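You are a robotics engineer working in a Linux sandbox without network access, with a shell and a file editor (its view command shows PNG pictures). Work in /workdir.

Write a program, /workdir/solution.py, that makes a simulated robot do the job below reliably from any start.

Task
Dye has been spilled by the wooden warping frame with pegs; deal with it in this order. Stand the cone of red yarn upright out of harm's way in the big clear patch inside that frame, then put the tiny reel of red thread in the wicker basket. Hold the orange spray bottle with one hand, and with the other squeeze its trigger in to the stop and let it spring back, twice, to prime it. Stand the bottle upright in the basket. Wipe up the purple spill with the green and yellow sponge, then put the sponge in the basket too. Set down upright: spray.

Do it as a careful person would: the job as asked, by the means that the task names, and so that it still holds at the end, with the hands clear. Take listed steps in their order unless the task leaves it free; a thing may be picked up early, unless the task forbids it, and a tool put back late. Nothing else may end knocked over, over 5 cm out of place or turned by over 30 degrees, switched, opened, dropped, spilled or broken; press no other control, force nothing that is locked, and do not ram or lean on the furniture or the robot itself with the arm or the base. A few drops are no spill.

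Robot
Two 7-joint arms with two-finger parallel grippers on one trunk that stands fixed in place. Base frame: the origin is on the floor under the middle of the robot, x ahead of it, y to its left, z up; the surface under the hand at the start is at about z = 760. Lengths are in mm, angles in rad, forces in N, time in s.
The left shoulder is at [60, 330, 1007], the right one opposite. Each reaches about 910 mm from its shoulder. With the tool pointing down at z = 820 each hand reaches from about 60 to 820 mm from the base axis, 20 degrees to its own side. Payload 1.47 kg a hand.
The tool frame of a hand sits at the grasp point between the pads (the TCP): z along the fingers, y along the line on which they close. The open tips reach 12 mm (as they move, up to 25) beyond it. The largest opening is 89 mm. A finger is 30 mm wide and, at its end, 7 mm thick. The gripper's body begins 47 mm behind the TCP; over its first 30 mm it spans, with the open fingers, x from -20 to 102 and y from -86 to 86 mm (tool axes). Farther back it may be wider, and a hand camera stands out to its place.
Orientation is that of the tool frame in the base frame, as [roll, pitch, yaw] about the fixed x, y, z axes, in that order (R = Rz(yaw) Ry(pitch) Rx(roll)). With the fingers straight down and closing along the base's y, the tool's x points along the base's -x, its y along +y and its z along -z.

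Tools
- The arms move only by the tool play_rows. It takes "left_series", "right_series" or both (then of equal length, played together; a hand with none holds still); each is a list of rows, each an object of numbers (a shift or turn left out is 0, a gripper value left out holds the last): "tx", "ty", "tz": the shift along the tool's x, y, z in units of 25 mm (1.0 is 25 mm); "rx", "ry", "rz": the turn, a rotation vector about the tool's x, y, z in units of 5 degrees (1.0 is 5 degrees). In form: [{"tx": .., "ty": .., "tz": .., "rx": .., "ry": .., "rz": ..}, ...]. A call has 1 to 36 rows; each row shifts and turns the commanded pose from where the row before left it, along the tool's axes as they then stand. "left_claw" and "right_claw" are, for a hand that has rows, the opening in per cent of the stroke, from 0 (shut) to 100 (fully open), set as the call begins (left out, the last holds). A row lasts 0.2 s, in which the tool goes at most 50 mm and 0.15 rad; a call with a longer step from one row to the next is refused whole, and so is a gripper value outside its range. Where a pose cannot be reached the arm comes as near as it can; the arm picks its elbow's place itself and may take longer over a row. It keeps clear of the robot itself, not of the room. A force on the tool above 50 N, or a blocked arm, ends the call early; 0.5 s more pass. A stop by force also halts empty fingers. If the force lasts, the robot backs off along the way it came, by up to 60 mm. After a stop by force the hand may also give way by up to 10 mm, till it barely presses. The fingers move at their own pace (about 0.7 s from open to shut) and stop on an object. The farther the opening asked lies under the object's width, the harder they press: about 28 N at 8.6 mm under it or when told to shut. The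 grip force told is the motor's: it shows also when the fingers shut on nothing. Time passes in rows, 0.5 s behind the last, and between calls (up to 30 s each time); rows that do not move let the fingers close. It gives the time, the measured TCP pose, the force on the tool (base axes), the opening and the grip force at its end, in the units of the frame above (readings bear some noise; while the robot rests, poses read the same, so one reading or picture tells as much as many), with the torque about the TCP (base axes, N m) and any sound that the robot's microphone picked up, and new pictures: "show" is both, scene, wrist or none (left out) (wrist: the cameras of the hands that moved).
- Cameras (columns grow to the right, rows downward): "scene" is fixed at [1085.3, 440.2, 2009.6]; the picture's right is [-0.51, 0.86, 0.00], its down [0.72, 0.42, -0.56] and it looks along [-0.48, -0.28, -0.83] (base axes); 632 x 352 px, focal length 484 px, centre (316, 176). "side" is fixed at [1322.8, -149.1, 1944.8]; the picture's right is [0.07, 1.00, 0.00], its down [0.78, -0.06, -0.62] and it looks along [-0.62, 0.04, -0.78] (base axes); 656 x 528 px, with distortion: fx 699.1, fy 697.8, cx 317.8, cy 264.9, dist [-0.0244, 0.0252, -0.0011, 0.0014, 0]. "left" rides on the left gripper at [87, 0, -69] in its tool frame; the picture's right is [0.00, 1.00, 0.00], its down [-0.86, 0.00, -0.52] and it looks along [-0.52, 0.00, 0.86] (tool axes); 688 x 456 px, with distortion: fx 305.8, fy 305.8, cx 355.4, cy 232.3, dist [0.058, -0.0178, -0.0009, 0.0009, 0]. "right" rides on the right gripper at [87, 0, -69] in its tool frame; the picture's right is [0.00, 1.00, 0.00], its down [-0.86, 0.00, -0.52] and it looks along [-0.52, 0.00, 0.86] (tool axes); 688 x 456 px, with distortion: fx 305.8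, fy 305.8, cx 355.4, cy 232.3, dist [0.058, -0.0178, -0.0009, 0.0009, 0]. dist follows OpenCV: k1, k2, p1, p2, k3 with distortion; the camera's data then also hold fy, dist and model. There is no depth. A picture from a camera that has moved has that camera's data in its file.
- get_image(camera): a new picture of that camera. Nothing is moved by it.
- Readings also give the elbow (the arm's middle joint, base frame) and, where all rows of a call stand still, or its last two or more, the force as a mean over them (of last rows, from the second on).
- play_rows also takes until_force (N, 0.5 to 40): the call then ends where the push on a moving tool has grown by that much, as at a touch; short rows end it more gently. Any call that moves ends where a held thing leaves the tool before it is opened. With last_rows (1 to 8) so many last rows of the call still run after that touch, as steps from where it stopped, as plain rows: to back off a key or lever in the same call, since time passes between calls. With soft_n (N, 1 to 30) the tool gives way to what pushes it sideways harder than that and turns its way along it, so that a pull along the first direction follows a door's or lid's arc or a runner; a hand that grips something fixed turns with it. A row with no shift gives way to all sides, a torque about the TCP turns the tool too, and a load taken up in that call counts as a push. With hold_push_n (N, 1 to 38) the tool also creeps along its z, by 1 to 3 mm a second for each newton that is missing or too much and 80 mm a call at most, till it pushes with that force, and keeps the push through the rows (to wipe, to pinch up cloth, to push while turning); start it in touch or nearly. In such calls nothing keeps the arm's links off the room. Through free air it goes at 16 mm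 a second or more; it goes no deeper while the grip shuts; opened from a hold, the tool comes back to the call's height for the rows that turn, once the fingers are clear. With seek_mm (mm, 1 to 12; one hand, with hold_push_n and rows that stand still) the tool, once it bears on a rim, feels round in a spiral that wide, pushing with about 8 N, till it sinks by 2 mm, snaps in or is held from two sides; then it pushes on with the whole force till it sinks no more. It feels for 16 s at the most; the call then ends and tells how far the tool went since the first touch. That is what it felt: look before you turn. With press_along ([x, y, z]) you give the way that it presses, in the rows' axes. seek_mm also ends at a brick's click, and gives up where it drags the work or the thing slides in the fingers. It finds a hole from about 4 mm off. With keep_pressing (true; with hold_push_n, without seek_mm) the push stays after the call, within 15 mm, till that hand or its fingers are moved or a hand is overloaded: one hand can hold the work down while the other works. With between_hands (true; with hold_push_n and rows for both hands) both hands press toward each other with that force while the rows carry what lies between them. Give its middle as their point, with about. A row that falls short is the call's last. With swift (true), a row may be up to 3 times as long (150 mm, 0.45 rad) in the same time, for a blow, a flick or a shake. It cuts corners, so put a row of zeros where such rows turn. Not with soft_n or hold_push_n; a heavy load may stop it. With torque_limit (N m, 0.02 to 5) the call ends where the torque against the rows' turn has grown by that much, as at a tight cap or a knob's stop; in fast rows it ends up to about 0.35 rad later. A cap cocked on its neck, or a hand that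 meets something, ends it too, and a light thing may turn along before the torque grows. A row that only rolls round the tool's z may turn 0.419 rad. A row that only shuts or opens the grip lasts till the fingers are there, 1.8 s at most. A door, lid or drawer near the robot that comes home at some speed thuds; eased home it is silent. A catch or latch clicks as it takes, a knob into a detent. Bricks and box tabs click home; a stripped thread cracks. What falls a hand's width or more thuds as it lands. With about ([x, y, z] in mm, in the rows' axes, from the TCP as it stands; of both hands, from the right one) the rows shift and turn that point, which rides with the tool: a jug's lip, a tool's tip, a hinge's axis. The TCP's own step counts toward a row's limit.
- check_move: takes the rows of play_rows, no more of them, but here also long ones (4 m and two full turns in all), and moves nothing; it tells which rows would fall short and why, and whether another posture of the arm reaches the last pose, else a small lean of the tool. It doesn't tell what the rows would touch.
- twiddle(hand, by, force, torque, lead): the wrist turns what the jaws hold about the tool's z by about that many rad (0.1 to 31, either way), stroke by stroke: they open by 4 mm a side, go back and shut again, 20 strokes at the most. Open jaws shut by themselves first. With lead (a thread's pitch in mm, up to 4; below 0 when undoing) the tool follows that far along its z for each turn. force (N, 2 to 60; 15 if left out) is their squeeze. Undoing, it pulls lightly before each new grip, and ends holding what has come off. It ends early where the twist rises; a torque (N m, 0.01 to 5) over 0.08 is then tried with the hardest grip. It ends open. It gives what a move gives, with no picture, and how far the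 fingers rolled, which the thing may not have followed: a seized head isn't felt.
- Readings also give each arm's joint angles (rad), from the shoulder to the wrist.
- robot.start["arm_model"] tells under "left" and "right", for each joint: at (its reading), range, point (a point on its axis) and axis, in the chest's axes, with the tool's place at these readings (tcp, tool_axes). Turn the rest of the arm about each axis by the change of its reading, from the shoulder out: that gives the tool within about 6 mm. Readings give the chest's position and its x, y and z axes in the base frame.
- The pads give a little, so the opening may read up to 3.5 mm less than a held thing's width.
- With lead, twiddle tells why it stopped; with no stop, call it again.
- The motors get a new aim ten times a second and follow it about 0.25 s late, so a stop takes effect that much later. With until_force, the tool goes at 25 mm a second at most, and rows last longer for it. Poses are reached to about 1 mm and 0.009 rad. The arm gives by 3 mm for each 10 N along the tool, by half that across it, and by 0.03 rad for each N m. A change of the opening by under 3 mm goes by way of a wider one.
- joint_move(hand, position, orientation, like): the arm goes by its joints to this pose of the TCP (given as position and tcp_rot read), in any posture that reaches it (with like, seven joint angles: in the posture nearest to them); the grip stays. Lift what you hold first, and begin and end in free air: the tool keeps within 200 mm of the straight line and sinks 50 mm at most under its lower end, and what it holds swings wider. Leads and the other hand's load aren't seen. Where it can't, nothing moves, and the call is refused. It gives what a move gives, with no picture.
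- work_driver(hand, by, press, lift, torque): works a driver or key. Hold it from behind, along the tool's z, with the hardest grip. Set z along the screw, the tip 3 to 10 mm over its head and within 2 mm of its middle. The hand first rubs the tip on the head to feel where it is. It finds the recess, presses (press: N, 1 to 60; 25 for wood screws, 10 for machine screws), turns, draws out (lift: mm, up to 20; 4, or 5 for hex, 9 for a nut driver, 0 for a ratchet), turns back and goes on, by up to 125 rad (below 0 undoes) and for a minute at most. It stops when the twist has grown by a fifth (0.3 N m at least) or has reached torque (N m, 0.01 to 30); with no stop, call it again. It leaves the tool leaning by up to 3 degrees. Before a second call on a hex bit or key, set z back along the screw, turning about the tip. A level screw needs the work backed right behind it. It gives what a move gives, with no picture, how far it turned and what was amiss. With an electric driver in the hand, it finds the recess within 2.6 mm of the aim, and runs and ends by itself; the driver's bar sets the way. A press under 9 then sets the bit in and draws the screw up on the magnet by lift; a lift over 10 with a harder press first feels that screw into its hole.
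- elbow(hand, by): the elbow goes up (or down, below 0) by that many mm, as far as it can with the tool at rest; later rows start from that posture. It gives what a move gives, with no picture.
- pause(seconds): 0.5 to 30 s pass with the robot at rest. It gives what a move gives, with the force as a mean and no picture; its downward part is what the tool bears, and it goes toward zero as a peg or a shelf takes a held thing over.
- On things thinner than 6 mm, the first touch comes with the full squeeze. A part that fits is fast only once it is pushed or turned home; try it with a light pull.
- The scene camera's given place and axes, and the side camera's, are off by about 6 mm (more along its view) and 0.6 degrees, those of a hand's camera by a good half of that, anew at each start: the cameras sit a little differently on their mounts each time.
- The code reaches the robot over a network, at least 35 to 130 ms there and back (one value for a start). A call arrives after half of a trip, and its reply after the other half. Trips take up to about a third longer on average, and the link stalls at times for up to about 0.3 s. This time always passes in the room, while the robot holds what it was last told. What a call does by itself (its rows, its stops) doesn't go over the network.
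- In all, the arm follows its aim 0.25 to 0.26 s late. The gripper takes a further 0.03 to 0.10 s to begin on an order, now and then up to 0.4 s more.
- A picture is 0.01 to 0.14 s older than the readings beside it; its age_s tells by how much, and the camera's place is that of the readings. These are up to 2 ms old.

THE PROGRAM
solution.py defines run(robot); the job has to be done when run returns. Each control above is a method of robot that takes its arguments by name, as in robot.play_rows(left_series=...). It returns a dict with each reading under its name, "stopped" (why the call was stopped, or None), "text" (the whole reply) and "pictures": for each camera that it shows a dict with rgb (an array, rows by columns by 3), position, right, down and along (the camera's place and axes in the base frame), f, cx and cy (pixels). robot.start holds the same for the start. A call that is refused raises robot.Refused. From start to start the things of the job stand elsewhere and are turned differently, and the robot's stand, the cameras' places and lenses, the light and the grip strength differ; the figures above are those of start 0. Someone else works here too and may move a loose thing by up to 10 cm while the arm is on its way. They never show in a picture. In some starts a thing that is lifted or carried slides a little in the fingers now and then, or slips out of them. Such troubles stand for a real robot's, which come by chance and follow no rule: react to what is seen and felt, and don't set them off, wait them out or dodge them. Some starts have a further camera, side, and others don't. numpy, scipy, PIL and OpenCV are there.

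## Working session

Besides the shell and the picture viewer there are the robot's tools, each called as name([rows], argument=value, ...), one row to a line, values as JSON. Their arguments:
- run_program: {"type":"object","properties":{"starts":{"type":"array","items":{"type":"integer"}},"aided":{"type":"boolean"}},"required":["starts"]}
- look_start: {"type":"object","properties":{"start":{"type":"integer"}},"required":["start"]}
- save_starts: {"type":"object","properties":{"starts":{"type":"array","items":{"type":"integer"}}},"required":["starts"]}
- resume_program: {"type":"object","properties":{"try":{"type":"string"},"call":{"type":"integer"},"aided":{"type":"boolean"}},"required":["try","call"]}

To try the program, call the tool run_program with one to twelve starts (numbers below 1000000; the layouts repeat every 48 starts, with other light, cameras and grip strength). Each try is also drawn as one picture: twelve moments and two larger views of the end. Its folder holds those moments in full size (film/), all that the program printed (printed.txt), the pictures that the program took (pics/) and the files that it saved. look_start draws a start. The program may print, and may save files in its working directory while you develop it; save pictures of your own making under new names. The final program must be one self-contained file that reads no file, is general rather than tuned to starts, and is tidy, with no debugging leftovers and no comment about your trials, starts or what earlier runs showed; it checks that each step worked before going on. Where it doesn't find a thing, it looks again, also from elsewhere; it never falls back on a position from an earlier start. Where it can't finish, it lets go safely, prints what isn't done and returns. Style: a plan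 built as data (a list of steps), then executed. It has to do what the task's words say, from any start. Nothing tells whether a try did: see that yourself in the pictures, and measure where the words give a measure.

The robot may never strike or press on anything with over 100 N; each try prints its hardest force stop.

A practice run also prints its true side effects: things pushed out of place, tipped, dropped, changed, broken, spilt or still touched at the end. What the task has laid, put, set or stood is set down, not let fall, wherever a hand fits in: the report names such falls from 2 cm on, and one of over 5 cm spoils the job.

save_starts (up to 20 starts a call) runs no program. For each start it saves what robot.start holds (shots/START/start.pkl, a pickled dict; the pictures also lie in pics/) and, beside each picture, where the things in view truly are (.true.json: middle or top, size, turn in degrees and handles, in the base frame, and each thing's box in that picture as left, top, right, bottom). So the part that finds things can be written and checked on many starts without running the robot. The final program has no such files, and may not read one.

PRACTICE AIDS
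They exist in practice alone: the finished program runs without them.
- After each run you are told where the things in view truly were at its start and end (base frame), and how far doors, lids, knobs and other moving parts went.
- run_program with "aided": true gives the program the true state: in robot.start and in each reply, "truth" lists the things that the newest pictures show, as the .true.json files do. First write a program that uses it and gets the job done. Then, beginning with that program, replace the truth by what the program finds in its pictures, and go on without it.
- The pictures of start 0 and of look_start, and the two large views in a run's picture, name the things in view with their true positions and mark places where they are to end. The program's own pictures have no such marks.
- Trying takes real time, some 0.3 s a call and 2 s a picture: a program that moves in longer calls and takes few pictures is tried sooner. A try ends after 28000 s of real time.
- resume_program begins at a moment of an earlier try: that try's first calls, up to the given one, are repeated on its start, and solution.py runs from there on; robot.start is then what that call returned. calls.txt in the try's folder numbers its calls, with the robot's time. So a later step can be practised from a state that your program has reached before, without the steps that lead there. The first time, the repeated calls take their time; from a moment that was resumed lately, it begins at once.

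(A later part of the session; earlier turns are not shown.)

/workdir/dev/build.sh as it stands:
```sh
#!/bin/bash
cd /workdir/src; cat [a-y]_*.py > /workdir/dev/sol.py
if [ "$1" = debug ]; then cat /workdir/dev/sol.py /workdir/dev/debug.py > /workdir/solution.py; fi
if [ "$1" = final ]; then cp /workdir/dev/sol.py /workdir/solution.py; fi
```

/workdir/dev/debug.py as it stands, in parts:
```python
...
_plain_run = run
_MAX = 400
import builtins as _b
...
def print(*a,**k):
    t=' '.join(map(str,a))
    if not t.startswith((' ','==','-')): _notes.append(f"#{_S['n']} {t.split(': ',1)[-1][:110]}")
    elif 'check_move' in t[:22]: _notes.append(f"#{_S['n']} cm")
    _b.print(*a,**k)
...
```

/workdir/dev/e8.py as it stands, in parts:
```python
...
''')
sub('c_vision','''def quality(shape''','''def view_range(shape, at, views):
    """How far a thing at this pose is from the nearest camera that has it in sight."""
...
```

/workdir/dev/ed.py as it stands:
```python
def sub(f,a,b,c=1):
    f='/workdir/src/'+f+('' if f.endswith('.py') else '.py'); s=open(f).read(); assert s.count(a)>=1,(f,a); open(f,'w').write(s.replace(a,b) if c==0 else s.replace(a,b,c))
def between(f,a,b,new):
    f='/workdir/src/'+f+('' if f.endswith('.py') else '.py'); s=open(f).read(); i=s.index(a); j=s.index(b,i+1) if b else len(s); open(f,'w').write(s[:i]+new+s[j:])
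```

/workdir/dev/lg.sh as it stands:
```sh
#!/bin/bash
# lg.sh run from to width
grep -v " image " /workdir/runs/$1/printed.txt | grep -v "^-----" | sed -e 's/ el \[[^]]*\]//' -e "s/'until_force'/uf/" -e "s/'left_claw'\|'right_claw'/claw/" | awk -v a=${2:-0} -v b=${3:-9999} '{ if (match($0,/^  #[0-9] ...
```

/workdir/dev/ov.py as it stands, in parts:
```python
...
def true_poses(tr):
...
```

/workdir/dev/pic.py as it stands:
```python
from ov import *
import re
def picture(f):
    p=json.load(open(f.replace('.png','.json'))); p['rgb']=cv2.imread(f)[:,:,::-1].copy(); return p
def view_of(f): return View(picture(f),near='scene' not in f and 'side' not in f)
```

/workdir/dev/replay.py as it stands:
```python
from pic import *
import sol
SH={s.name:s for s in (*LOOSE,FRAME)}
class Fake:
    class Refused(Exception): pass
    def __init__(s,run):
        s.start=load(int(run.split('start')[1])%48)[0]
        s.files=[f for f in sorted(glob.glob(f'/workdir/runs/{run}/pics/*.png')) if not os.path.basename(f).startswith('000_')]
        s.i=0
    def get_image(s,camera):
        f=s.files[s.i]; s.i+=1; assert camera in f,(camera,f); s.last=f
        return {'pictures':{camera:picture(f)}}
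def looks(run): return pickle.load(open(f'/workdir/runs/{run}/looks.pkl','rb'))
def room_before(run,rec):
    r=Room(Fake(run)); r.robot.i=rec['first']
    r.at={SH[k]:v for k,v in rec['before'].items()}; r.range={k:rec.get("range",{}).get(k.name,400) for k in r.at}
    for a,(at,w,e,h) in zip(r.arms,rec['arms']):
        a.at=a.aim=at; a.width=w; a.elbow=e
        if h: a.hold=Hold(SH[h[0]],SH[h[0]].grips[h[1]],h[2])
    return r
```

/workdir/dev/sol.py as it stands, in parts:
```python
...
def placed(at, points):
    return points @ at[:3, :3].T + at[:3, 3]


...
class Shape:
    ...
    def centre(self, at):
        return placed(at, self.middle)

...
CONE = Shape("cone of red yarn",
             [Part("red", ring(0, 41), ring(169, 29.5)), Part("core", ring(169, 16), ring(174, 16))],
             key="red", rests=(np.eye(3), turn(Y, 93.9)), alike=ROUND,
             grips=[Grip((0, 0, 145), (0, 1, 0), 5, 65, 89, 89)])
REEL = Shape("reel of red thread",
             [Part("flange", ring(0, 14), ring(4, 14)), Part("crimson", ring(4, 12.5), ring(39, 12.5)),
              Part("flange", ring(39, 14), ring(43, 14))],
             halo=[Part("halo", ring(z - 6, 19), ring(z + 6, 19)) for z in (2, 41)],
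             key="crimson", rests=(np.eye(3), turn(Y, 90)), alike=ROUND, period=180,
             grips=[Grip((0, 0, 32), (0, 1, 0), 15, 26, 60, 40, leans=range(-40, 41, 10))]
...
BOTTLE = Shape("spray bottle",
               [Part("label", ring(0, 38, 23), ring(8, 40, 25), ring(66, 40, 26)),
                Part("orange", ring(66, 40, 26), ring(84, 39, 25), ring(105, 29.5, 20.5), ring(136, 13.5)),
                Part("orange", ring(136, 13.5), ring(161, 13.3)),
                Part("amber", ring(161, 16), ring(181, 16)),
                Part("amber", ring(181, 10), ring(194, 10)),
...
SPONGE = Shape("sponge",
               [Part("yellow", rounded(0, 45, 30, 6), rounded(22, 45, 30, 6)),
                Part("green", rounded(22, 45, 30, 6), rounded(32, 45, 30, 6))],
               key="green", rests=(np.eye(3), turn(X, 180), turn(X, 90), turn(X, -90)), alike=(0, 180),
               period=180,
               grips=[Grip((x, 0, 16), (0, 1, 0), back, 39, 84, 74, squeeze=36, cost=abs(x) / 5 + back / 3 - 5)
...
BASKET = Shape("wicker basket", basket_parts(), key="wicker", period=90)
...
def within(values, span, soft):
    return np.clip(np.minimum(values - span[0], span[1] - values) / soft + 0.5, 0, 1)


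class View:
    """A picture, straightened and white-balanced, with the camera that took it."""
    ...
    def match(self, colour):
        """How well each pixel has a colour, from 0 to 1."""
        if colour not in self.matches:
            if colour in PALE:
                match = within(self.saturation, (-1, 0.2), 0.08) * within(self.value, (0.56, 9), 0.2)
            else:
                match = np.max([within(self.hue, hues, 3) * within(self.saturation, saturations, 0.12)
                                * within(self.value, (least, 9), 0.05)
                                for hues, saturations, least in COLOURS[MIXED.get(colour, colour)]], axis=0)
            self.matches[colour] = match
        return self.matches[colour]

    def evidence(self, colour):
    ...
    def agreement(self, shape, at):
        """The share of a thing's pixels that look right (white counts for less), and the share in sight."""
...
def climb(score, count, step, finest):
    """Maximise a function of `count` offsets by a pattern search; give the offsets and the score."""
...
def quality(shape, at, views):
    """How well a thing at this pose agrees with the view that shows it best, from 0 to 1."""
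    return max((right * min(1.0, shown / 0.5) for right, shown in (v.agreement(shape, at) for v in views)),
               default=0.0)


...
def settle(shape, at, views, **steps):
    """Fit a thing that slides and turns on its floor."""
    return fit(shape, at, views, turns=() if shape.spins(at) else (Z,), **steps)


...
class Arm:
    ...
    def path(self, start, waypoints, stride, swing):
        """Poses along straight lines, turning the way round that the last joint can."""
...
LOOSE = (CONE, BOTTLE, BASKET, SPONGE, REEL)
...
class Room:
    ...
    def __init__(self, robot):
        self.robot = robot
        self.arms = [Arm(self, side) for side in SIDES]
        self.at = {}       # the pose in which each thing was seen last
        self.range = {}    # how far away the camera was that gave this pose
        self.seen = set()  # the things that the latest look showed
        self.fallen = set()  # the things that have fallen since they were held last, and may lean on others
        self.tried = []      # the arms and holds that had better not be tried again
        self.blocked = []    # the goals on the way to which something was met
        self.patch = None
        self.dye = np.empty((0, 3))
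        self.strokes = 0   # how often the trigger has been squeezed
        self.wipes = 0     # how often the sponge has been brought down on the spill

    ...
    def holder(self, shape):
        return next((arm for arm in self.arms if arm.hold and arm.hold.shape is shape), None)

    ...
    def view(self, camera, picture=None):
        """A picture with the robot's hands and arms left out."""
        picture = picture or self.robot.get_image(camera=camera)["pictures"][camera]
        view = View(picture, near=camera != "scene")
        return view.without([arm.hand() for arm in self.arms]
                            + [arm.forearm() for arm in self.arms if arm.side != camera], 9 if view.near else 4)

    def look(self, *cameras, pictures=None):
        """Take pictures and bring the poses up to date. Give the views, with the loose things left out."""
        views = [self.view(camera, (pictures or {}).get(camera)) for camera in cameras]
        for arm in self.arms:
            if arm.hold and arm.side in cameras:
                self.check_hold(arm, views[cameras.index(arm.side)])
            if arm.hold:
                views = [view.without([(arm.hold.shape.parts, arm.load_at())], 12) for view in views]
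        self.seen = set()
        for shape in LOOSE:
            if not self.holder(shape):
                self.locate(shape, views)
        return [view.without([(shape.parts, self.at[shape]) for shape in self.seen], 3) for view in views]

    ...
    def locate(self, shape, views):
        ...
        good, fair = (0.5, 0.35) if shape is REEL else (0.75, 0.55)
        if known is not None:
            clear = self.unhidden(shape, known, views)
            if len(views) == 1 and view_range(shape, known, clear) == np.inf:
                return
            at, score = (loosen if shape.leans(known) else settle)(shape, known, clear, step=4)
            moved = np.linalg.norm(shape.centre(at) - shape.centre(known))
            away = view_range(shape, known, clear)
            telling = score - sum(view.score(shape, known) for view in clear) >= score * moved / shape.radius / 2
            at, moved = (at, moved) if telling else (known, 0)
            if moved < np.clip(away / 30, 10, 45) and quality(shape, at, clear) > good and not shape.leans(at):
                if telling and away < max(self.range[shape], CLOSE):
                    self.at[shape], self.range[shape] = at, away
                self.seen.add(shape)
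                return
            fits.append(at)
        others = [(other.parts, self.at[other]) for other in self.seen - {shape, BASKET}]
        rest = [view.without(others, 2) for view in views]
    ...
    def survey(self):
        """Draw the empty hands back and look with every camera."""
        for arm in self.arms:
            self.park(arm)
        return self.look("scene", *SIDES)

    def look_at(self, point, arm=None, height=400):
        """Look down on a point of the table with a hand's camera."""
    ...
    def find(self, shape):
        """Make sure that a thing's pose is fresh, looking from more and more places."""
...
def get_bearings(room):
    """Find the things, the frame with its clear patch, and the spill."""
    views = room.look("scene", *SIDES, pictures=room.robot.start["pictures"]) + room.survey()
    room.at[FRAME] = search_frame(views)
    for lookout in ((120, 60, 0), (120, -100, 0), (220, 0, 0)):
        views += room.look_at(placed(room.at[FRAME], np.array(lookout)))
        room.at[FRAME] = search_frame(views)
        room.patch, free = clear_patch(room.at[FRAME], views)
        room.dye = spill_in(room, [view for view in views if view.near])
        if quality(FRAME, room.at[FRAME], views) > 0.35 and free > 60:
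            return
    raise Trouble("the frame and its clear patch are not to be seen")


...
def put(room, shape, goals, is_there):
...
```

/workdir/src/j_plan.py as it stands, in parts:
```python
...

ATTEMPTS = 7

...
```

View /workdir/dev/r.png

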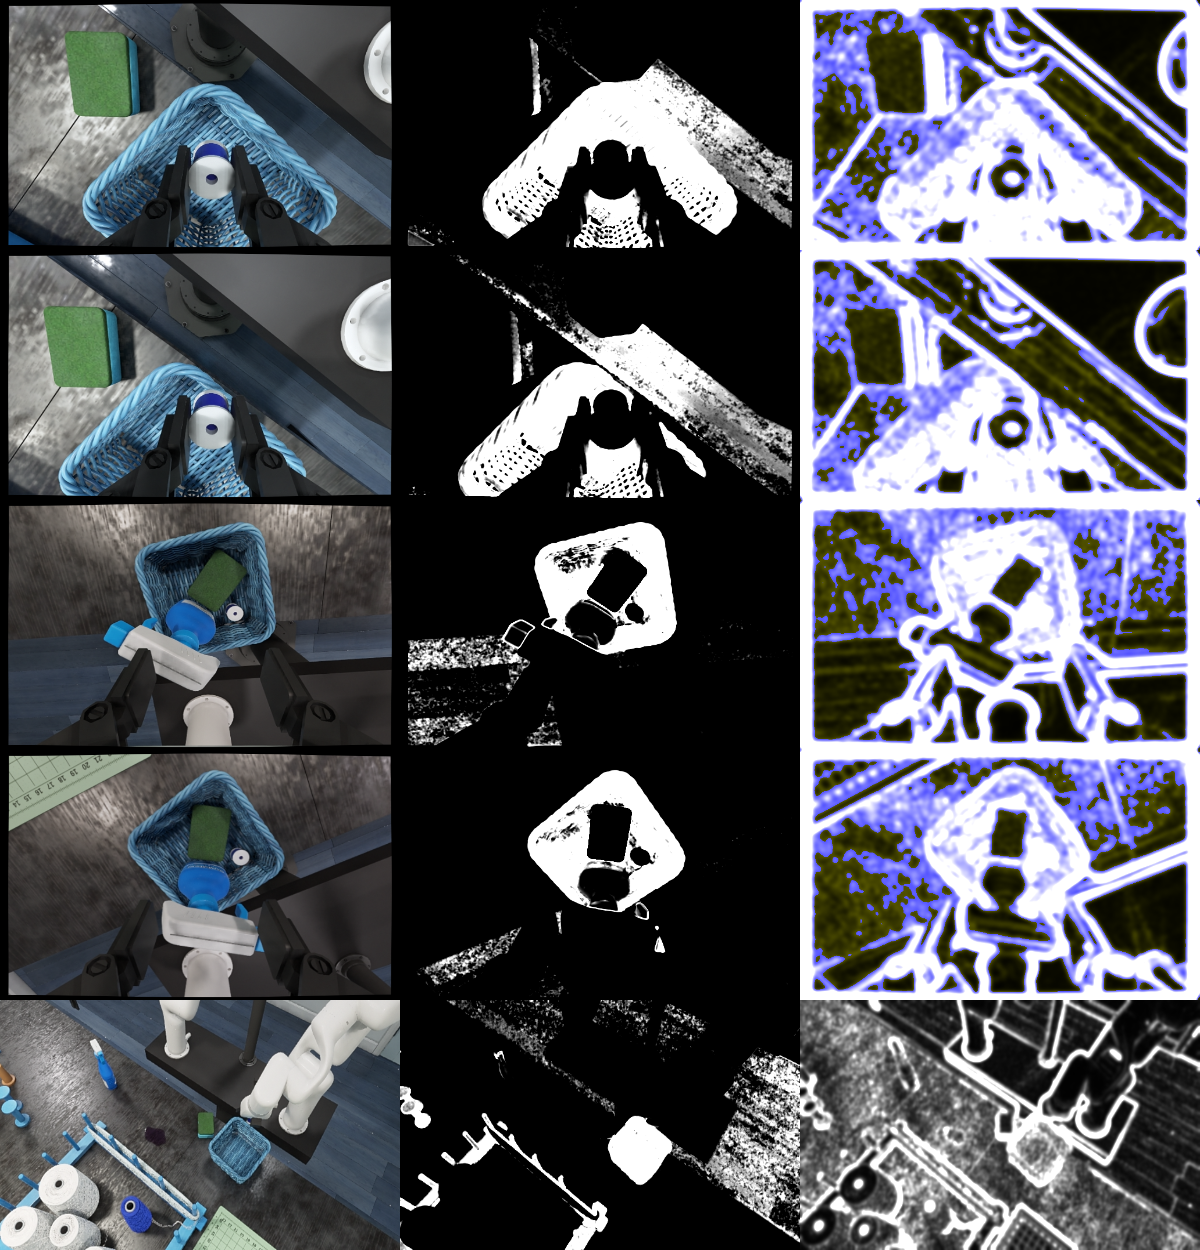

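```bash
cd /workdir/dev; cat > reg.py <<'EOF'
# replay all looks of runs, carrying the own estimate on; list the big errors
from replay import *
import sys, collections
N={CONE:'small yarn cone',REEL:'thread spool',BASKET:'wicker basket',BOTTLE:'stain remover spray',SPONGE:'sponge'}
C=collections.defaultdict(list)
for run in sorted(os.path.basename(d) for p in sys.argv[1:] for d in glob.glob(f'/workdir/runs/{p}') if os.path.exists(d+'/looks.pkl')):
    mine={}; out=[]; L=looks(run); prev_after=None
    for i,rec in enumerate(L):
        room=room_before(run,rec)
        for s in LOOSE:
            if s in mine and s in room.at and not room.holder(s) and s.name in rec['fresh_keep'] if 'fresh_keep' in rec else False: pass
        t=rec['truth'].get(N[BASKET])
        if BASKET in mine: room.at[BASKET],room.range[BASKET]=mine[BASKET]
        try: room.look(*rec['cams'],pictures={c:picture(f'/workdir/runs/{run}/pics/000_{c}.png') for c in rec['cams']} if rec['start'] else None)
        except (IndexError,AssertionError): break
        if BASKET in room.at: mine[BASKET]=room.at[BASKET],room.range[BASKET]
        for s in room.seen:
            t=rec['truth'].get(N[s])
            if t and N[s] in rec['fresh']:
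                e=np.linalg.norm(s.centre(room.at[s])-t['centre']); C[s.name].append(e)
                if e>(15 if s is BASKET else 26): out.append(f"#{rec['n']}{s.name.split()[-1][:4]}{e:.0f}")
    print(run,*out)
for k,v in C.items(): print(k,len(v),np.percentile(v,[50,90,99]).round(1))
EOF
(python3 reg.py '022_*' > a0.txt & python3 reg.py '023_*' > a1.txt; wait); cat a0.txt a1.txt; python3 q11.py 023_start47 reel 170
```

```text
022_start25
022_start26
022_start28
022_start29 #63bask18
022_start30
022_start35
022_start36
022_start37
022_start38
022_start39
022_start40
022_start41 #154bask18
spray bottle 219 [ 3.6  7.7 21.1]
reel of red thread 222 [ 3.5  7.1 10.1]
cone of red yarn 119 [ 3.4  5.4 11.4]
wicker basket 277 [ 3.7  6.  12.8]
sponge 313 [ 3.4  6.3 19.8]
023_start25
023_start35
023_start37
023_start38 #57bask17
023_start41 #160bask17
023_start42
023_start43
023_start44 #58bask38 #61bask53 #68bask56 #74bask36 #77bask60 #84bask66 #93bask66
023_start45
023_start46
023_start47 #170thre36
spray bottle 240 [ 3.2  6.9 12.1]
reel of red thread 239 [ 3.6  7.3 11.7]
cone of red yarn 130 [ 3.1  6.8 12. ]
wicker basket 290 [ 4.8  7.7 56.2]
sponge 315 [ 4.   8.  10.1]
170 198_scene.png old -44 [-0.06  0.62] new 65 [0.63 1.  ] true -45 [-0.06  0.64] 1149
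170 /199_left.png old 0 [0. 0.] new 0 [0. 0.] true 0 [0. 0.] 445
170 200_right.png old 0 [0. 0.] new -5 [0.   0.08] true 0 [0. 0.] 882
  seen True [ 1. -1.  0.] [-25.  26.   0.]
```

View /workdir/dev/r.png

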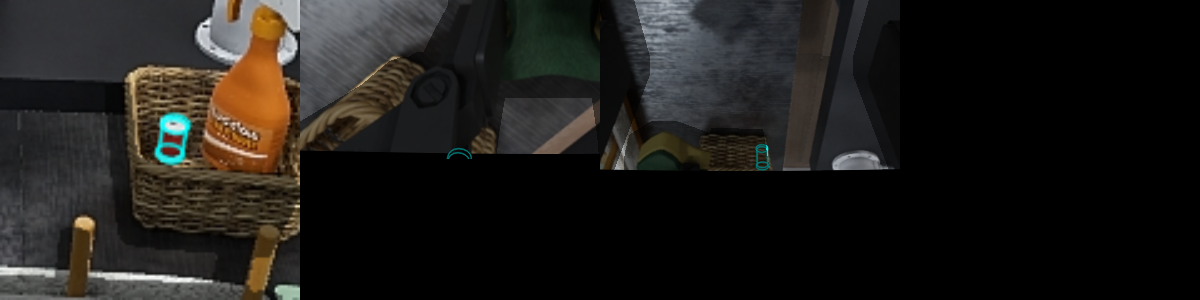

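```bash
cd /workdir/dev; cat > /tmp/e1.py <<'EOF'
from ed import *
sub('c_vision','''            self.matches[colour] = match
        return self.matches[colour]
''','''            if colour == "wicker":  # the floor may be as brown, but is smooth
                match = match * within(self.roughness(), (0.035, 9), 0.02)
            self.matches[colour] = match
        return self.matches[colour]

    def roughness(self):
        blur = partial(cv2.GaussianBlur, ksize=(0, 0), sigmaX=4 if self.near else 2)
        return blur(np.abs(self.value / blur(self.value) - 1))
''')
sub('g_room','''        view = View(picture, near=camera != "scene")
''','''        view = View(picture, near=camera != "scene")
        view.centre += 0 if view.near else self.scene_error
''')
sub('g_room','''    def look(self, *cameras, pictures=None):''','''    def align_scene(self):
        """Find by how many pixels the scene camera is off, from the things that the hands' cameras have placed."""
        view = self.view("scene")
        centre = view.centre

        def score(shift):
            view.centre = centre + shift
            return sum(view.score(shape, at) for shape, at in self.at.items() if self.range.get(shape, 0) < 700)
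        self.scene_error = self.scene_error + climb(score, 2, 4, 0.5)[0]

    def look(self, *cameras, pictures=None):''')
sub('g_room','''        self.patch = None
''','''        self.scene_error = np.zeros(2)
        self.patch = None
''')
sub('i_steps','''and free > 60:
            return
''','''and free > 60:
            room.align_scene()
            return
''')
sub('g_room','''            telling = score - sum(view.score(shape, known) for view in clear) >= score * moved / shape.radius / 2
''','''            telling = (score - sum(view.score(shape, known) for view in clear) >= score * moved / shape.radius / 2
                       and (moved < 15 or quality(shape, at, clear) > quality(shape, known, clear)))
''')
sub('i_steps','''    room.survey()
    seen = room.seen
    room.look_at(room.at[BASKET][:3, 3], height=350)
    for shape, goals, is_there in placings:
        if not (is_there(room, shape) and (shape in seen | room.seen or shape is REEL)):
            put(room, shape, goals, is_there)
''','''    room.survey()
    seen = room.seen
    room.find(BASKET)
    room.look_at(room.at[BASKET][:3, 3], height=350)
    seen = seen | room.seen
    for shape, goals, is_there in placings:
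        if not (is_there(room, shape) if shape in seen else shape is REEL and not room.holder(REEL)):
            put(room, shape, goals, is_there)
''')
EOF
PYTHONPATH=. python3 /tmp/e1.py; bash build.sh debug
python3 - <<'EOF'
import re
s=open('reg.py').read()
s=s.replace("        t=rec['truth'].get(N[BASKET])\n","""        if i==0: err=np.zeros(2)
        if i==3:
            j=room.robot.i; room.robot.i=L[1]['first']; r2=room_before(run,L[1]); room.arms,keep=r2.arms,room.arms; room.align_scene(); room.arms=keep; room.robot.i=j; err=room.scene_error; out.append(str(err))
        room.scene_error=err
""")
s=s.replace("        if BASKET in room.at: mine","""        if rec['cams'][0]=='scene' and i>=3:
            room.robot.i=rec['first']; v=room.view('scene'); e=[]
            for sh,T in true_poses(rec['truth']).items():
                if N[sh] in rec['fresh'] and not room.holder(sh) and v.agreement(sh,T)[1]>.9: C['scene '+sh.name].append(np.linalg.norm((settle(sh,T,[v])[0]-T)[:3,3]))
        if BASKET in room.at: mine""")
open('reg.py','w').write(s)
EOF
(python3 reg.py '022_*' > a0.txt & python3 reg.py '023_*' > a1.txt; wait); cat a0.txt a1.txt
```

```text
Traceback (most recent call last):
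  File "/workdir/dev/reg.py", line 22, in <module>
    if N[sh] in rec['fresh'] and not room.holder(sh) and v.agreement(sh,T)[1]>.9: C['scene '+sh.name].append(np.linalg.norm((settle(sh,T,[v])[0]-T)[:3,3]))
       ~^^^^
KeyError: <sol.Shape object at 0x7f952cebd010>
Traceback (most recent call last):
  File "/workdir/dev/reg.py", line 22, in <module>
    if N[sh] in rec['fresh'] and not room.holder(sh) and v.agreement(sh,T)[1]>.9: C['scene '+sh.name].append(np.linalg.norm((settle(sh,T,[v])[0]-T)[:3,3]))
       ~^^^^
KeyError: <sol.Shape object at 0x7f14a6149010>
```

```bash
cd /workdir/dev; sed -i 's/if N\[sh\] in rec/if N.get(sh) in rec/' reg.py; (python3 reg.py '022_*' > a0.txt & python3 reg.py '023_*' > a1.txt; wait); cat a0.txt a1.txt; ./lg.sh 023_start46 117 215 200 | grep -v "travel\]\|come_to\]"
```

```text
022_start25 [-1.  0.]
022_start26 [-1. -1.]
022_start28 [-1. -2.]
022_start29 [0.5 0. ] #63bask18
022_start30 [0. 1.]
022_start35 [-2.   2.5]
022_start36 [-3.  0.]
022_start37 [-4.5 -1.5]
022_start38 [ 1.  -1.5]
022_start39 [-2.  0.]
022_start40 [-3.  1.]
022_start41 [0. 7.] #154bask18
spray bottle 219 [ 3.6  7.7 21.1]
cone of red yarn 117 [3.4 5.4 8.6]
wicker basket 277 [ 3.9  5.7 12.8]
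reel of red thread 226 [ 3.5  6.6 10.1]
sponge 313 [ 3.4  6.4 19.8]
scene cone of red yarn 48 [3.6 7.3 8.6]
scene reel of red thread 46 [ 5.1  8.7 12.1]
scene wicker basket 48 [4.5 7.9 8.1]
scene spray bottle 42 [ 6.1 10.  14.4]
scene sponge 39 [ 5.3 10.3 11.6]
023_start25 [-2.  0.]
023_start35 [-2.   2.5]
023_start37 [-4.  -1.5]
023_start38 [ 1.5 -1.5]
023_start41 [-0.5  7. ] #160bask17
023_start42 [-1.5 -1.5]
023_start43 [ 0. -4.]
023_start44 [-2.   0.5]
023_start45 [-6.5  0.5]
023_start46 [-2.5  0. ]
023_start47 [ 6.5 -6.5]
spray bottle 240 [ 3.2  6.9 12.1]
cone of red yarn 130 [ 3.1  6.8 12. ]
wicker basket 290 [ 4.8  8.5 12.4]
reel of red thread 249 [ 3.6  7.4 11.1]
sponge 316 [ 4.   8.  12.4]
scene cone of red yarn 61 [ 4.   9.5 13.1]
scene reel of red thread 70 [ 4.   7.  12.5]
scene wicker basket 71 [4.  5.7 7.2]
scene spray bottle 70 [ 4.7 10.2 11.2]
scene sponge 69 [ 5.4  8.2 13.5]
 look ('left',) 0.2s: bottle[312,-117,872] e[-6,3,0] a-1; basket[302,313,804] e[-8,7,0] a1; sponge[310,91,776] e[-3,8,0] a0 
 #120 t=212 l 6r {uf: 6.0} at [302,-115,1019] tilt 10 w 70.5 g 0 F [0.0,0.5,-0.2] [move <feel] 
 look ('left',) 0.1s: bottle[312,-117,872] e[-6,3,0] a1; basket[303,315,804] e[-7,9,0] a1; sponge[310,91,776] e[-3,8,0] a0 
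 #122 t=216 l 10r {uf: 6.0} at [301,-115,974] tilt 10 w 70.5 g 0 F [-0.4,0.9,-0.9] [move <feel] 
 look ('left',) 0.1s: bottle[314,-117,872] e[-4,3,0] a-1; sponge[306,89,776] e[-7,6,0] a1 
 #124 t=218 l 2r {claw: 0.0} at [301,-115,974] tilt 10 w 24.1 g 21 F [0.6,-0.2,-0.3] [fingers <take] 
 #125 t=219 l 3r at [301,-115,991] tilt 10 w 24.1 g 21 F [0.1,-0.4,-6.3] [move <take_for] 
 #127 t=222 l 2r {claw: 0.0} at [315,-106,993] tilt 10 w 24.1 g 21 F [-1.1,-0.2,0.6] [fingers <check_grip] 
prime the spray bottle: the spray bottle slid in the fingers
 #128 t=223 l 13r {uf: 3.0} at [315,-106,993] tilt 10 w 24.1 g 21 F [-0.6,-0.4,-0.5] [move <let_down] TOUCH2
 #129 t=225 l 2r {claw: 78.7} at [315,-106,992] tilt 10 w 69.6 g 0 F [0.2,0.6,-0.3] [fingers <let_go] 
 #130 t=227 l 3r at [314,-106,1030] tilt 10 w 69.6 g 0 F [-0.5,0.2,0.2] [move <back_off] 
 look ('left',) 0.1s: basket[305,309,804] e[-5,3,0] a0; sponge[306,89,776] e[-7,6,0] a1; reel[329,260,790] e[-7,3,0] 
 #135 elbow {'hand': 'left','by': 60.0} -> [-50,382,1276] 
 look ('scene','left','right') 0.3s: cone[687,120,847] e[-5,4,-1]; bottle[325,-109,873] e[-8,3,1] a-0; basket[305,309,804] e[-5,3,0] a0; sponge[306,89,776] e[-7,6,0] a1; reel[329,260,790] e[-7,3,0] 
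 #140 t=240 l 2r {claw: 78.7} at [349,510,1101] tilt 0 w 69.6 g 0 F [0.4,0.0,-0.5] [fingers <take] 
 look ('left',) 0.1s: bottle[325,-109,873] e[-8,3,1] a-1; basket[305,309,804] e[-5,3,0] a0; sponge[306,89,776] e[-7,6,0] a1 
 #144 t=248 l 6r {uf: 6.0} at [317,-106,1019] tilt 10 w 69.6 g 0 F [0.2,0.2,-0.2] [move <feel] 
 look ('left',) 0.1s: bottle[326,-110,873] e[-7,2,1] a0; basket[305,309,804] e[-5,3,0] a0; sponge[306,89,776] e[-7,6,0] a1 
 #146 t=251 l 10r {uf: 6.0} at [317,-107,974] tilt 10 w 69.6 g 0 F [-0.2,0.0,-0.1] [move <feel] 
 look ('left',) 0.1s: bottle[328,-110,873] e[-5,2,1] a-1; sponge[306,89,776] e[-7,6,0] a1 
 #148 t=253 l 2r {claw: 0.0} at [317,-107,975] tilt 10 w 23.9 g 21 F [0.8,0.0,-0.3] [fingers <take] 
 #149 t=255 l 3r at [318,-108,993] tilt 10 w 23.9 g 20 F [0.4,-1.1,0.2] [move <take_for] 
prime the spray bottle: the spray bottle touched something on its way
 #151 t=258 l 13r {uf: 3.0} at [326,-102,993] tilt 10 w 23.9 g 21 F [0.1,-0.3,-4.5] [move <let_down] TOUCH2
 #152 t=259 l 2r {claw: 78.7} at [326,-102,993] tilt 10 w 69.9 g 0 F [-0.2,-1.3,0.7] [fingers <let_go] 
 #153 t=261 l 3r at [325,-101,1030] tilt 10 w 69.9 g 0 F [-0.5,0.1,0.3] [move <back_off] 
 look ('left',) 0.1s: basket[305,309,804] e[-5,3,0] a0; sponge[306,89,776] e[-7,6,0] a1; reel[329,260,790] e[-7,3,0] 
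 #158 elbow {'hand': 'left','by': 60.09999999999991} -> [-51,375,1279] 
 look ('scene','left','right') 0.3s: cone[687,120,847] e[-5,4,-1]; bottle[336,-104,873] e[-4,0,1] a0; basket[305,309,804] e[-5,3,0] a0; sponge[306,89,776] e[-7,6,0] a1; reel[329,260,790] e[-7,3,0] 
 #163 t=274 l 2r {claw: 78.7} at [350,509,1100] tilt 0 w 69.9 g 0 F [-0.1,-0.2,-0.2] [fingers <take] 
 look ('left',) 0.1s: bottle[333,-102,873] e[-7,2,1] a-0; basket[305,309,804] e[-5,3,0] a0; sponge[306,89,776] e[-7,6,0] a1 
 #167 t=281 l 5r {uf: 6.0} at [324,-100,1019] tilt 10 w 69.9 g 0 F [-0.5,1.0,0.5] [move <feel] 
 look ('left',) 0.1s: bottle[333,-102,873] e[-7,2,1] a1; basket[305,309,804] e[-5,3,0] a0; sponge[306,89,776] e[-7,6,0] a1 
 #169 t=284 l 10r {uf: 6.0} at [325,-100,975] tilt 10 w 69.9 g 0 F [-0.2,0.6,0.3] [move <feel] 
 look ('left',) 0.2s: bottle[335,-102,873] e[-5,2,1] a-0; sponge[306,89,776] e[-7,6,0] a1 
 #171 t=286 l 2r {claw: 0.0} at [325,-101,975] tilt 10 w 23.9 g 21 F [0.8,0.4,1.5] [fingers <take] 
 #172 t=289 l 3r at [326,-101,992] tilt 9 w 23.9 g 21 F [-0.1,0.3,-6.1] [move <take_for] 
 #174 t=296 r 2r {claw: 100.0} at [350,-510,1100] tilt 0 w 88.6 g 0 F [-0.1,0.8,0.6] [fingers <prime] 
 #175 t=300 r 20r at [415,-141,933] tilt 90 w 88.6 g 0 F [0.5,-0.8,-0.7] [move <prime] 
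 refit d[3,0,-4] a2
 #177 t=302 r 3r at [417,-110,930] tilt 90 w 88.6 g 0 F [0.7,-0.2,-0.3] [move <prime] 
 #178 t=305 r 13r {uf: 6.0} at [416,-70,929] tilt 90 w 88.6 g 0 F [0.4,0.2,-0.5] [move <feel] TOUCH11
 #179 t=306 r 2r {claw: 100.0} at [416,-70,930] tilt 90 w 88.6 g 0 F [-0.2,-1.1,-1.2] [fingers <prime] 
 #180 t=308 r 6r at [414,-141,934] tilt 90 w 88.6 g 0 F [-0.6,0.7,0.3] [move <prime] 
 refit d[0,0,1] a0
 #182 t=311 r 8r at [414,-222,1105] tilt 90 w 88.6 g 0 F [0.8,0.1,0.8] [move <prime] 
prime the spray bottle: the right hand touched something
 look ('scene','left','right') 0.5s: cone[687,120,847] e[-5,4,-1]; bottle*[414,-46,885] e[-1,-1,11] a-0; basket[305,309,804] e[-5,3,0] a0; sponge[306,89,776] e[-7,6,0] a1 
 look ('left',) 0.1s: bottle*[318,-79,886] e[-2,1,12] a0 
 #192 t=328 l 18r {uf: 3.0} at [311,-76,990] tilt 8 w 23.9 g 21 F [-0.9,0.3,-5.5] [move <lower] TOUCH4
 #193 t=330 l 2r {claw: 78.7} at [312,-76,991] tilt 8 w 70.1 g 0 F [0.4,0.7,0.0] [fingers <let_go] 
 #194 t=331 l 3r at [312,-76,1030] tilt 8 w 70.1 g 0 F [0.1,0.1,0.6] [move <back_off] 
 look ('left',) 0.2s: bottle[316,-77,872] e[-2,5,0] a-0; sponge[310,91,776] e[-3,8,0] a2 
 #197 t=334 l 2r {claw: 78.7} at [312,-76,1029] tilt 8 w 70.1 g 0 F [-0.5,0.2,0.3] [fingers <take] 
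 look ('left',) 0.1s: bottle[316,-77,872] e[-2,5,0] a-0; sponge[310,91,776] e[-3,8,0] a2 
 #201 t=339 l 6r {uf: 6.0} at [312,-68,1020] tilt 0 w 70.1 g 0 F [-0.2,-0.9,-0.1] [move <feel] 
 look ('left',) 0.1s: bottle[316,-78,872] e[-2,4,0] a-1; sponge[310,91,776] e[-3,8,0] a2 
 #203 t=342 l 10r {uf: 6.0} at [313,-69,975] tilt 0 w 70.1 g 0 F [0.0,-0.4,0.0] [move <feel] 
 look ('left',) 0.1s: bottle[316,-77,872] e[-2,5,0] a-1 
 #205 t=344 l 2r {claw: 0.0} at [313,-69,975] tilt 0 w 23.9 g 21 F [0.2,-0.5,-0.6] [fingers <take] 
 #206 t=346 l 3r at [313,-69,991] tilt 0 w 23.9 g 21 F [-0.2,-0.4,-5.4] [move <take_for] 
 #208 t=350 l 2r {claw: 0.0} at [356,-60,992] tilt 0 w 24.2 g 21 F [0.1,0.0,0.8] [fingers <check_grip] 
prime the spray bottle: the spray bottle slid in the fingers
 #209 t=351 l 13r {uf: 3.0} at [356,-60,992] tilt 0 w 24.2 g 20 F [-0.9,0.0,0.1] [move <let_down] TOUCH2
 #210 t=353 l 2r {claw: 78.7} at [356,-60,992] tilt 0 w 70.0 g 0 F [-0.3,-0.4,0.6] [fingers <let_go] 
 #211 t=354 l 3r at [357,-60,1030] tilt 0 w 70.0 g 0 F [-0.1,0.4,-0.3] [move <back_off] 
 look ('left',) 0.1s: basket[305,309,804] e[-5,3,0] a0; sponge[307,85,776] e[-6,2,0] a-1; reel[329,260,790] e[-7,3,0] 
```

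```bash
cd /workdir/dev; sed -i 's/^ATTEMPTS = 7/ATTEMPTS = 12/' ../src/j_plan.py; sed -i 's/^_MAX = 400/_MAX = 520/' debug.py; bash build.sh debug; python3 mock.py 0 2 | tail -2
```

```text
Traceback (most recent call last):
  File "/workdir/dev/mock.py", line 71, in <module>
    for n in range(int(sys.argv[1]),int(sys.argv[2])): go(n)
                                                       ~~^^^
  File "/workdir/dev/mock.py", line 67, in go
    sol.ATTEMPTS=2; t=time.time(); run(m)
                                   ~~~^^^
  File "/workdir/dev/sol.py", line 1742, in run
    done = len(list(takewhile(lambda step: carry_out(room, *step), PLAN)))
               ~~~~^^^^^^^^^^^^^^^^^^^^^^^^^^^^^^^^^^^^^^^^^^^^^^^^^^^^^^
  File "/workdir/dev/sol.py", line 1742, in <lambda>
    done = len(list(takewhile(lambda step: carry_out(room, *step), PLAN)))
                                           ~~~~~~~~~^^^^^^^^^^^^^
  File "/workdir/dev/sol.py", line 1721, in carry_out
    action(room, *details)
    ~~~~~~^^^^^^^^^^^^^^^^
  File "/workdir/dev/sol.py", line 1488, in get_bearings
    room.align_scene()
    ~~~~~~~~~~~~~~~~^^
  File "/workdir/dev/sol.py", line 911, in align_scene
    centre = view.centre
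             ^^^^^^^^^^^
AttributeError: 'NoneType' object has no attribute 'centre'
```

run_program(starts=[26,47,48,49,50,51,52,53,54,55,56,57], aided=true)

```text
start 26: the program ran to its end; ended at 466 s after 232 calls; force stops 0; side effects: none; picture: runs/024_start26/film.png
truly, at the start (base frame, mm): small yarn cone middle [401.0, 105.0, 847.0], turned -21.0 degrees; space inside the warping board top [700.0, 120.0, 760.0], turned -90.0 degrees; thread spool middle [266.0, -147.0, 781.0], turned 36.0 degrees; wicker basket middle [313.0, 276.0, 805.0], turned 96.0 degrees; stain remover spray middle [249.0, -289.0, 872.0], turned 68.0 degrees; stain remover spray trigger middle [237.0, -317.0, 940.0], turned to -0.0 degrees (shut 0.0, open 20.0); basket top [313.0, 276.0, 768.0], turned 96.0 degrees; sponge middle [253.0, 9.0, 776.0]; taut yarn hank middle [576.0, 0.0, 813.0], turned -90.0 degrees
truly, at the end (base frame, mm): small yarn cone middle [693.0, 100.0, 848.0], turned 38.0 degrees; space inside the warping board top [700.0, 120.0, 760.0], turned -90.0 degrees; thread spool middle [345.0, 323.0, 789.0], turned 131.0 degrees; wicker basket middle [312.0, 277.0, 805.0], turned 95.0 degrees; stain remover spray middle [277.0, 318.0, 880.0], turned -130.0 degrees; stain remover spray trigger middle [296.0, 341.0, 948.0], turned to -0.0 degrees (shut 0.0, open 20.0); basket top [312.0, 277.0, 768.0], turned 95.0 degrees; sponge middle [331.0, 262.0, 784.0]; yarn scale tare button middle [544.0, 755.0, 781.0], slid to -0.0 (shut 0.0, open 2.0)
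truly, parts that move: stain remover spray trigger turns from 0 (shut) to 20 (open) degrees: -0 at the start, -0 to 20 on the way, -0 at the end; yarn scale tare button slides from 0 (shut) to 2 (open) mm: -0 at the start, -0 to -0 on the way, -0 at the end
-----------------------------------------------------------------------------------------------------------------------------------------------------------------------------------------------------------------------------------------------------------------------------------------------------------------------------------------------------------------------------------------------------------------------------------------------------------------------------------------------------------------------------------------------------------------------------------------------------------------------------------------------------------------------------------------------------------------------------------------------------------------------------------------------------------------------------------------------------------------------------------------------------------------------------------------------------------------------------------------------------------------------------------------------------------------------------------------------------------------------------------------------------------------------------------------------------------------------------------------------------------------------------------------------------------------------------------------------------------------------------------------------------------------------------------------------------------------------------------------------------------------------------------------------------------------------------------------------------------------------------------------------------------------------------------------------------------------------------------------------------------------------------------------------------------------------------------------------------------------------------------------------------------------------------------------------------------------------------------------------------------------------------------------------------------------------------------------------------------------------------------------------------------------------------------------------------------------------------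---------------------------------------------------------------------------------------------------------------------------------------------------------------------------------------------------------------------------------------------------
#118 the right hand touched something | #123 the spray bottle touched something on its way | #232 The job is done.

start 47: the program ran to its end; ended at 377 s after 191 calls; force stops 0; side effects: none; picture: runs/024_start47/film.png
truly, at the start (base frame, mm): small yarn cone middle [481.0, 56.0, 847.0], turned -12.0 degrees; space inside the warping board top [750.0, 70.0, 760.0], turned -90.0 degrees; thread spool middle [293.0, -112.0, 781.0], turned 91.0 degrees; wicker basket middle [398.0, 224.0, 805.0], turned 85.0 degrees; stain remover spray middle [455.0, -363.0, 872.0], turned -14.0 degrees; stain remover spray trigger middle [425.0, -355.0, 940.0], turned to -0.0 degrees (shut 0.0, open 20.0); basket top [398.0, 224.0, 768.0], turned 85.0 degrees; sponge middle [376.0, -4.0, 776.0]; taut yarn hank middle [626.0, -50.0, 813.0], turned -90.0 degrees
truly, at the end (base frame, mm): small yarn cone middle [746.0, 37.0, 847.0], turned -12.0 degrees; space inside the warping board top [750.0, 70.0, 760.0], turned -90.0 degrees; thread spool middle [350.0, 186.0, 789.0], turned 11.0 degrees; wicker basket middle [398.0, 224.0, 805.0], turned 85.0 degrees; stain remover spray middle [377.0, 269.0, 880.0], turned -141.0 degrees; stain remover spray trigger middle [401.0, 288.0, 948.0], turned to -0.0 degrees (shut 0.0, open 20.0); basket top [398.0, 224.0, 768.0], turned 85.0 degrees; sponge middle [412.0, 203.0, 784.0]
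truly, parts that move: stain remover spray trigger turns from 0 (shut) to 20 (open) degrees: -0 at the start, -0 to 20 on the way, -0 at the end; yarn scale tare button slides from 0 (shut) to 2 (open) mm: -0 at the start, -0 to -0 on the way, -0 at the end
-----------------------------------------------------------------------------------------------------------------------------------------------------------------------------------------------------------------------------------------------------------------------------------------------------------------------------------------------------------------------------------------------------------------------------------------------------------------------------------------------------------------------------------------------------------------------------------------------------------------------------------------------------------------------------------------------------------------------------------------------------------------------------------------------------------------------------------------------------------------------------------------------------------------------------------------------------------------------------------------------------------------------------------------------------------------------------------------------------------------------------------------------------------------------------------------------------------------------------------------------------------------------------------------------------------------------------------------------------------------------------------------------------------------------------------------------------------------------------------------------------------------------------------------------------------------------------------------------------------------------------------------------------------------------------------------------------------------------------------------------------------------------------------------------------------------------------------------------------------------------------------------------------------------------------------------------------------------------------------------------------------------------------------------------------------------------------------------------------------------------------------------------------------------------------------------------------------------------------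------------------------------------------------------------------------------------------------------------------------------------------------------------------------------------------------------------------------------------------------------------------------------------------------------------------------------------------------
#191 The job is done.

start 48: the program ran to its end; ended at 408 s after 212 calls; force stops 0; side effects: none; picture: runs/024_start48/film.png
truly, at the start (base frame, mm): small yarn cone middle [491.0, 50.0, 847.0], turned -134.0 degrees; space inside the warping board top [750.0, 70.0, 760.0], turned -90.0 degrees; thread spool middle [454.0, -265.0, 781.0], turned 68.0 degrees; wicker basket middle [361.0, 256.0, 805.0], turned -43.0 degrees; stain remover spray middle [323.0, -446.0, 872.0], turned 180.0 degrees; stain remover spray trigger middle [354.0, -446.0, 940.0], turned to -0.0 degrees (shut 0.0, open 20.0); basket top [361.0, 256.0, 768.0], turned -43.0 degrees; sponge middle [329.0, 7.0, 776.0]; taut yarn hank middle [626.0, -50.0, 813.0], turned -90.0 degrees
truly, at the end (base frame, mm): small yarn cone middle [748.0, 51.0, 847.0], turned -134.0 degrees; space inside the warping board top [750.0, 70.0, 760.0], turned -90.0 degrees; thread spool middle [361.0, 206.0, 789.0], turned 40.0 degrees; wicker basket middle [361.0, 256.0, 805.0], turned -43.0 degrees; stain remover spray middle [314.0, 244.0, 880.0], turned 92.0 degrees; stain remover spray trigger middle [315.0, 213.0, 948.0], turned to -0.0 degrees (shut 0.0, open 20.0); basket top [361.0, 256.0, 768.0], turned -43.0 degrees; sponge middle [387.0, 257.0, 784.0]; yarn scale tare button middle [594.0, 705.0, 781.0], slid to -0.0 (shut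 0.0, open 2.0)
truly, parts that move: stain remover spray trigger turns from 0 (shut) to 20 (open) degrees: -0 at the start, -0 to 20 on the way, -0 at the end; yarn scale tare button slides from 0 (shut) to 2 (open) mm: -0 at the start, -0 to -0 on the way, -0 at the end
-------------------------------------------------------------------------------------------------------------------------------------------------------------------------------------------------------------------------------------------------------------------------------------------------------------------------------------------------------------------------------------------------------------------------------------------------------------------------------------------------------------------------------------------------------------------------------------------------------------------------------------------------------------------------------------------------------------------------------------------------------------------------------------------------------------------------------------------------------------------------------------------------------------------------------------------------------------------------------------------------------------------------------------------------------------------------------------------------------------------------------------------------------------------------------------------------------------------------------------------------------------------------------------------------------------------------------------------------------------------------------------------------------------------------------------------------------------------------------------------------------------------------------------------------------------------------------------------------------------------------------------------------------------------------------------------------------------------------------------------------------------------------------------------------------------------------------------------------------------------------------------------------------------------------------------------------------------------------------------------------------------------------------------------------------------------------------------------------------------------------------------------------------------------------------------------------------------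---------------------------------------------------------------------------------------------------------------------------------------------------------------------------------------------------------------------------------------------------------------------------------------------------------------------
#80 the spray bottle slid in the fingers | #212 The job is done.

start 49: the program ran to its end; ended at 439 s after 210 calls; force stops 0; side effects: none; picture: runs/024_start49/film.png
truly, at the start (base frame, mm): small yarn cone middle [412.0, -28.0, 847.0], turned 103.0 degrees; space inside the warping board top [800.0, 120.0, 760.0], turned -90.0 degrees; thread spool middle [506.0, -148.0, 781.0], turned -147.0 degrees; wicker basket middle [436.0, 306.0, 805.0], turned 69.0 degrees; stain remover spray middle [397.0, -426.0, 872.0], turned -28.0 degrees; stain remover spray trigger middle [370.0, -412.0, 940.0], turned to -0.0 degrees (shut 0.0, open 20.0); basket top [436.0, 306.0, 768.0], turned 69.0 degrees; sponge middle [444.0, 130.0, 776.0]; taut yarn hank middle [676.0, 0.0, 813.0], turned -90.0 degrees
truly, at the end (base frame, mm): small yarn cone middle [789.0, 93.0, 847.0], turned 133.0 degrees; space inside the warping board top [800.0, 120.0, 760.0], turned -90.0 degrees; thread spool middle [436.0, 286.0, 782.0], turned -148.0 degrees; wicker basket middle [430.0, 308.0, 805.0], turned 68.0 degrees; stain remover spray middle [379.0, 296.0, 880.0], turned -64.0 degrees; stain remover spray trigger middle [366.0, 324.0, 948.0], turned to -0.0 degrees (shut 0.0, open 20.0); basket top [430.0, 308.0, 768.0], turned 68.0 degrees; sponge middle [449.0, 326.0, 801.0]
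truly, parts that move: stain remover spray trigger turns from 0 (shut) to 20 (open) degrees: -0 at the start, -0 to 20 on the way, -0 at the end
----------------------------------------------------------------------------------------------------------------------------------------------------------------------------------------------------------------------------------------------------------------------------------------------------------------------------------------------------------------------------------------------------------------------------------------------------------------------------------------------------------------------------------------------------------------------------------------------------------------------------------------------------------------------------------------------------------------------------------------------------------------------------------------------------------------------------------------------------------------------------------------------------------------------------------------------------------------------------------------------------------------------------------------------------------------------------------------------------------------------------------------------------------------------------------------------------------------------------------------------------------------------------------------------------------------------------------------------------------------------------------------------------------------------------------------------------------------------------------------------------------------------------------------------------------------------------------------------------------------------------------------------------------------------------------------------------------------------------------------------------------------------------------------------------------------------------------------------------------------------------------------------------------------------------------------------------------------------------------------------------------------------------------------------------------------------------------------------------------------------------------------------------------------------------------------------------------------------------------------------------------------------------------------------------------------------------------------------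-----------------------------------------------------------------------------------------------------------------------------------------------------------------------
#57 the reel of red thread slipped out of the fingers | #210 The job is done.

start 50: the program ran to its end; ended at 392 s after 187 calls; force stops 0; side effects: none; picture: runs/024_start50/film.png
truly, at the start (base frame, mm): small yarn cone middle [481.0, 14.0, 847.0], turned 162.0 degrees; space inside the warping board top [800.0, 70.0, 760.0], turned -90.0 degrees; thread spool middle [561.0, -248.0, 781.0], turned -158.0 degrees; wicker basket middle [410.0, 232.0, 805.0], turned -100.0 degrees; stain remover spray middle [494.0, -426.0, 872.0], turned -10.0 degrees; stain remover spray trigger middle [463.0, -420.0, 940.0], turned to -0.0 degrees (shut 0.0, open 20.0); basket top [410.0, 232.0, 768.0], turned -100.0 degrees; sponge middle [381.0, -44.0, 776.0]; taut yarn hank middle [676.0, -50.0, 813.0], turned -90.0 degrees
truly, at the end (base frame, mm): small yarn cone middle [810.0, 49.0, 847.0], turned -168.0 degrees; space inside the warping board top [800.0, 70.0, 760.0], turned -90.0 degrees; thread spool middle [454.0, 265.0, 789.0], turned -137.0 degrees; wicker basket middle [410.0, 232.0, 805.0], turned -100.0 degrees; stain remover spray middle [374.0, 269.0, 880.0], turned 35.0 degrees; stain remover spray trigger middle [349.0, 252.0, 948.0], turned to -0.0 degrees (shut 0.0, open 20.0); basket top [410.0, 232.0, 768.0], turned -100.0 degrees; sponge middle [425.0, 206.0, 784.0]
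truly, parts that move: stain remover spray trigger turns from 0 (shut) to 20 (open) degrees: -0 at the start, -0 to 20 on the way, -0 at the end
----------------------------------------------------------------------------------------------------------------------------------------------------------------------------------------------------------------------------------------------------------------------------------------------------------------------------------------------------------------------------------------------------------------------------------------------------------------------------------------------------------------------------------------------------------------------------------------------------------------------------------------------------------------------------------------------------------------------------------------------------------------------------------------------------------------------------------------------------------------------------------------------------------------------------------------------------------------------------------------------------------------------------------------------------------------------------------------------------------------------------------------------------------------------------------------------------------------------------------------------------------------------------------------------------------------------------------------------------------------------------------------------------------------------------------------------------------------------------------------------------------------------------------------------------------------------------------------------------------------------------------------------------------------------------------------------------------------------------------------------------------------------------------------------------------------------------------------------------------------------------------------------------------------------------------------------------------------------------------------------------------------------------------------------------------------------------------------------------------------------------------------------------------------------------------------------------------------------------------------------------------------------------------------------------------------------------------------------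-------------------------------------------------------------------------------------------------------------------------------------------------------------------------------------------------------------------------------
#187 The job is done.

start 51: the program ran to its end; ended at 440 s after 232 calls; force stops 0; side effects: none; picture: runs/024_start51/film.png
truly, at the start (base frame, mm): small yarn cone middle [554.0, 41.0, 847.0], turned -59.0 degrees; space inside the warping board top [800.0, 70.0, 760.0], turned -90.0 degrees; thread spool middle [393.0, 93.0, 781.0], turned 64.0 degrees; wicker basket middle [383.0, 254.0, 805.0], turned -180.0 degrees; stain remover spray middle [476.0, -368.0, 872.0], turned 63.0 degrees; stain remover spray trigger middle [462.0, -395.0, 940.0], turned to -0.0 degrees (shut 0.0, open 20.0); basket top [383.0, 254.0, 768.0], turned -180.0 degrees; sponge middle [411.0, -175.0, 776.0]
truly, at the end (base frame, mm): small yarn cone middle [791.0, 58.0, 848.0], turned -42.0 degrees; space inside the warping board top [800.0, 70.0, 760.0], turned -90.0 degrees; thread spool middle [336.0, 217.0, 789.0], turned 164.0 degrees; wicker basket middle [381.0, 256.0, 805.0], turned -180.0 degrees; stain remover spray middle [337.0, 287.0, 880.0], turned 46.0 degrees; stain remover spray trigger middle [316.0, 265.0, 948.0], turned to -0.0 degrees (shut 0.0, open 20.0); basket top [381.0, 256.0, 768.0], turned -180.0 degrees; sponge middle [399.0, 236.0, 784.0]
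truly, parts that move: stain remover spray trigger turns from 0 (shut) to 20 (open) degrees: -0 at the start, -0 to 20 on the way, -0 at the end
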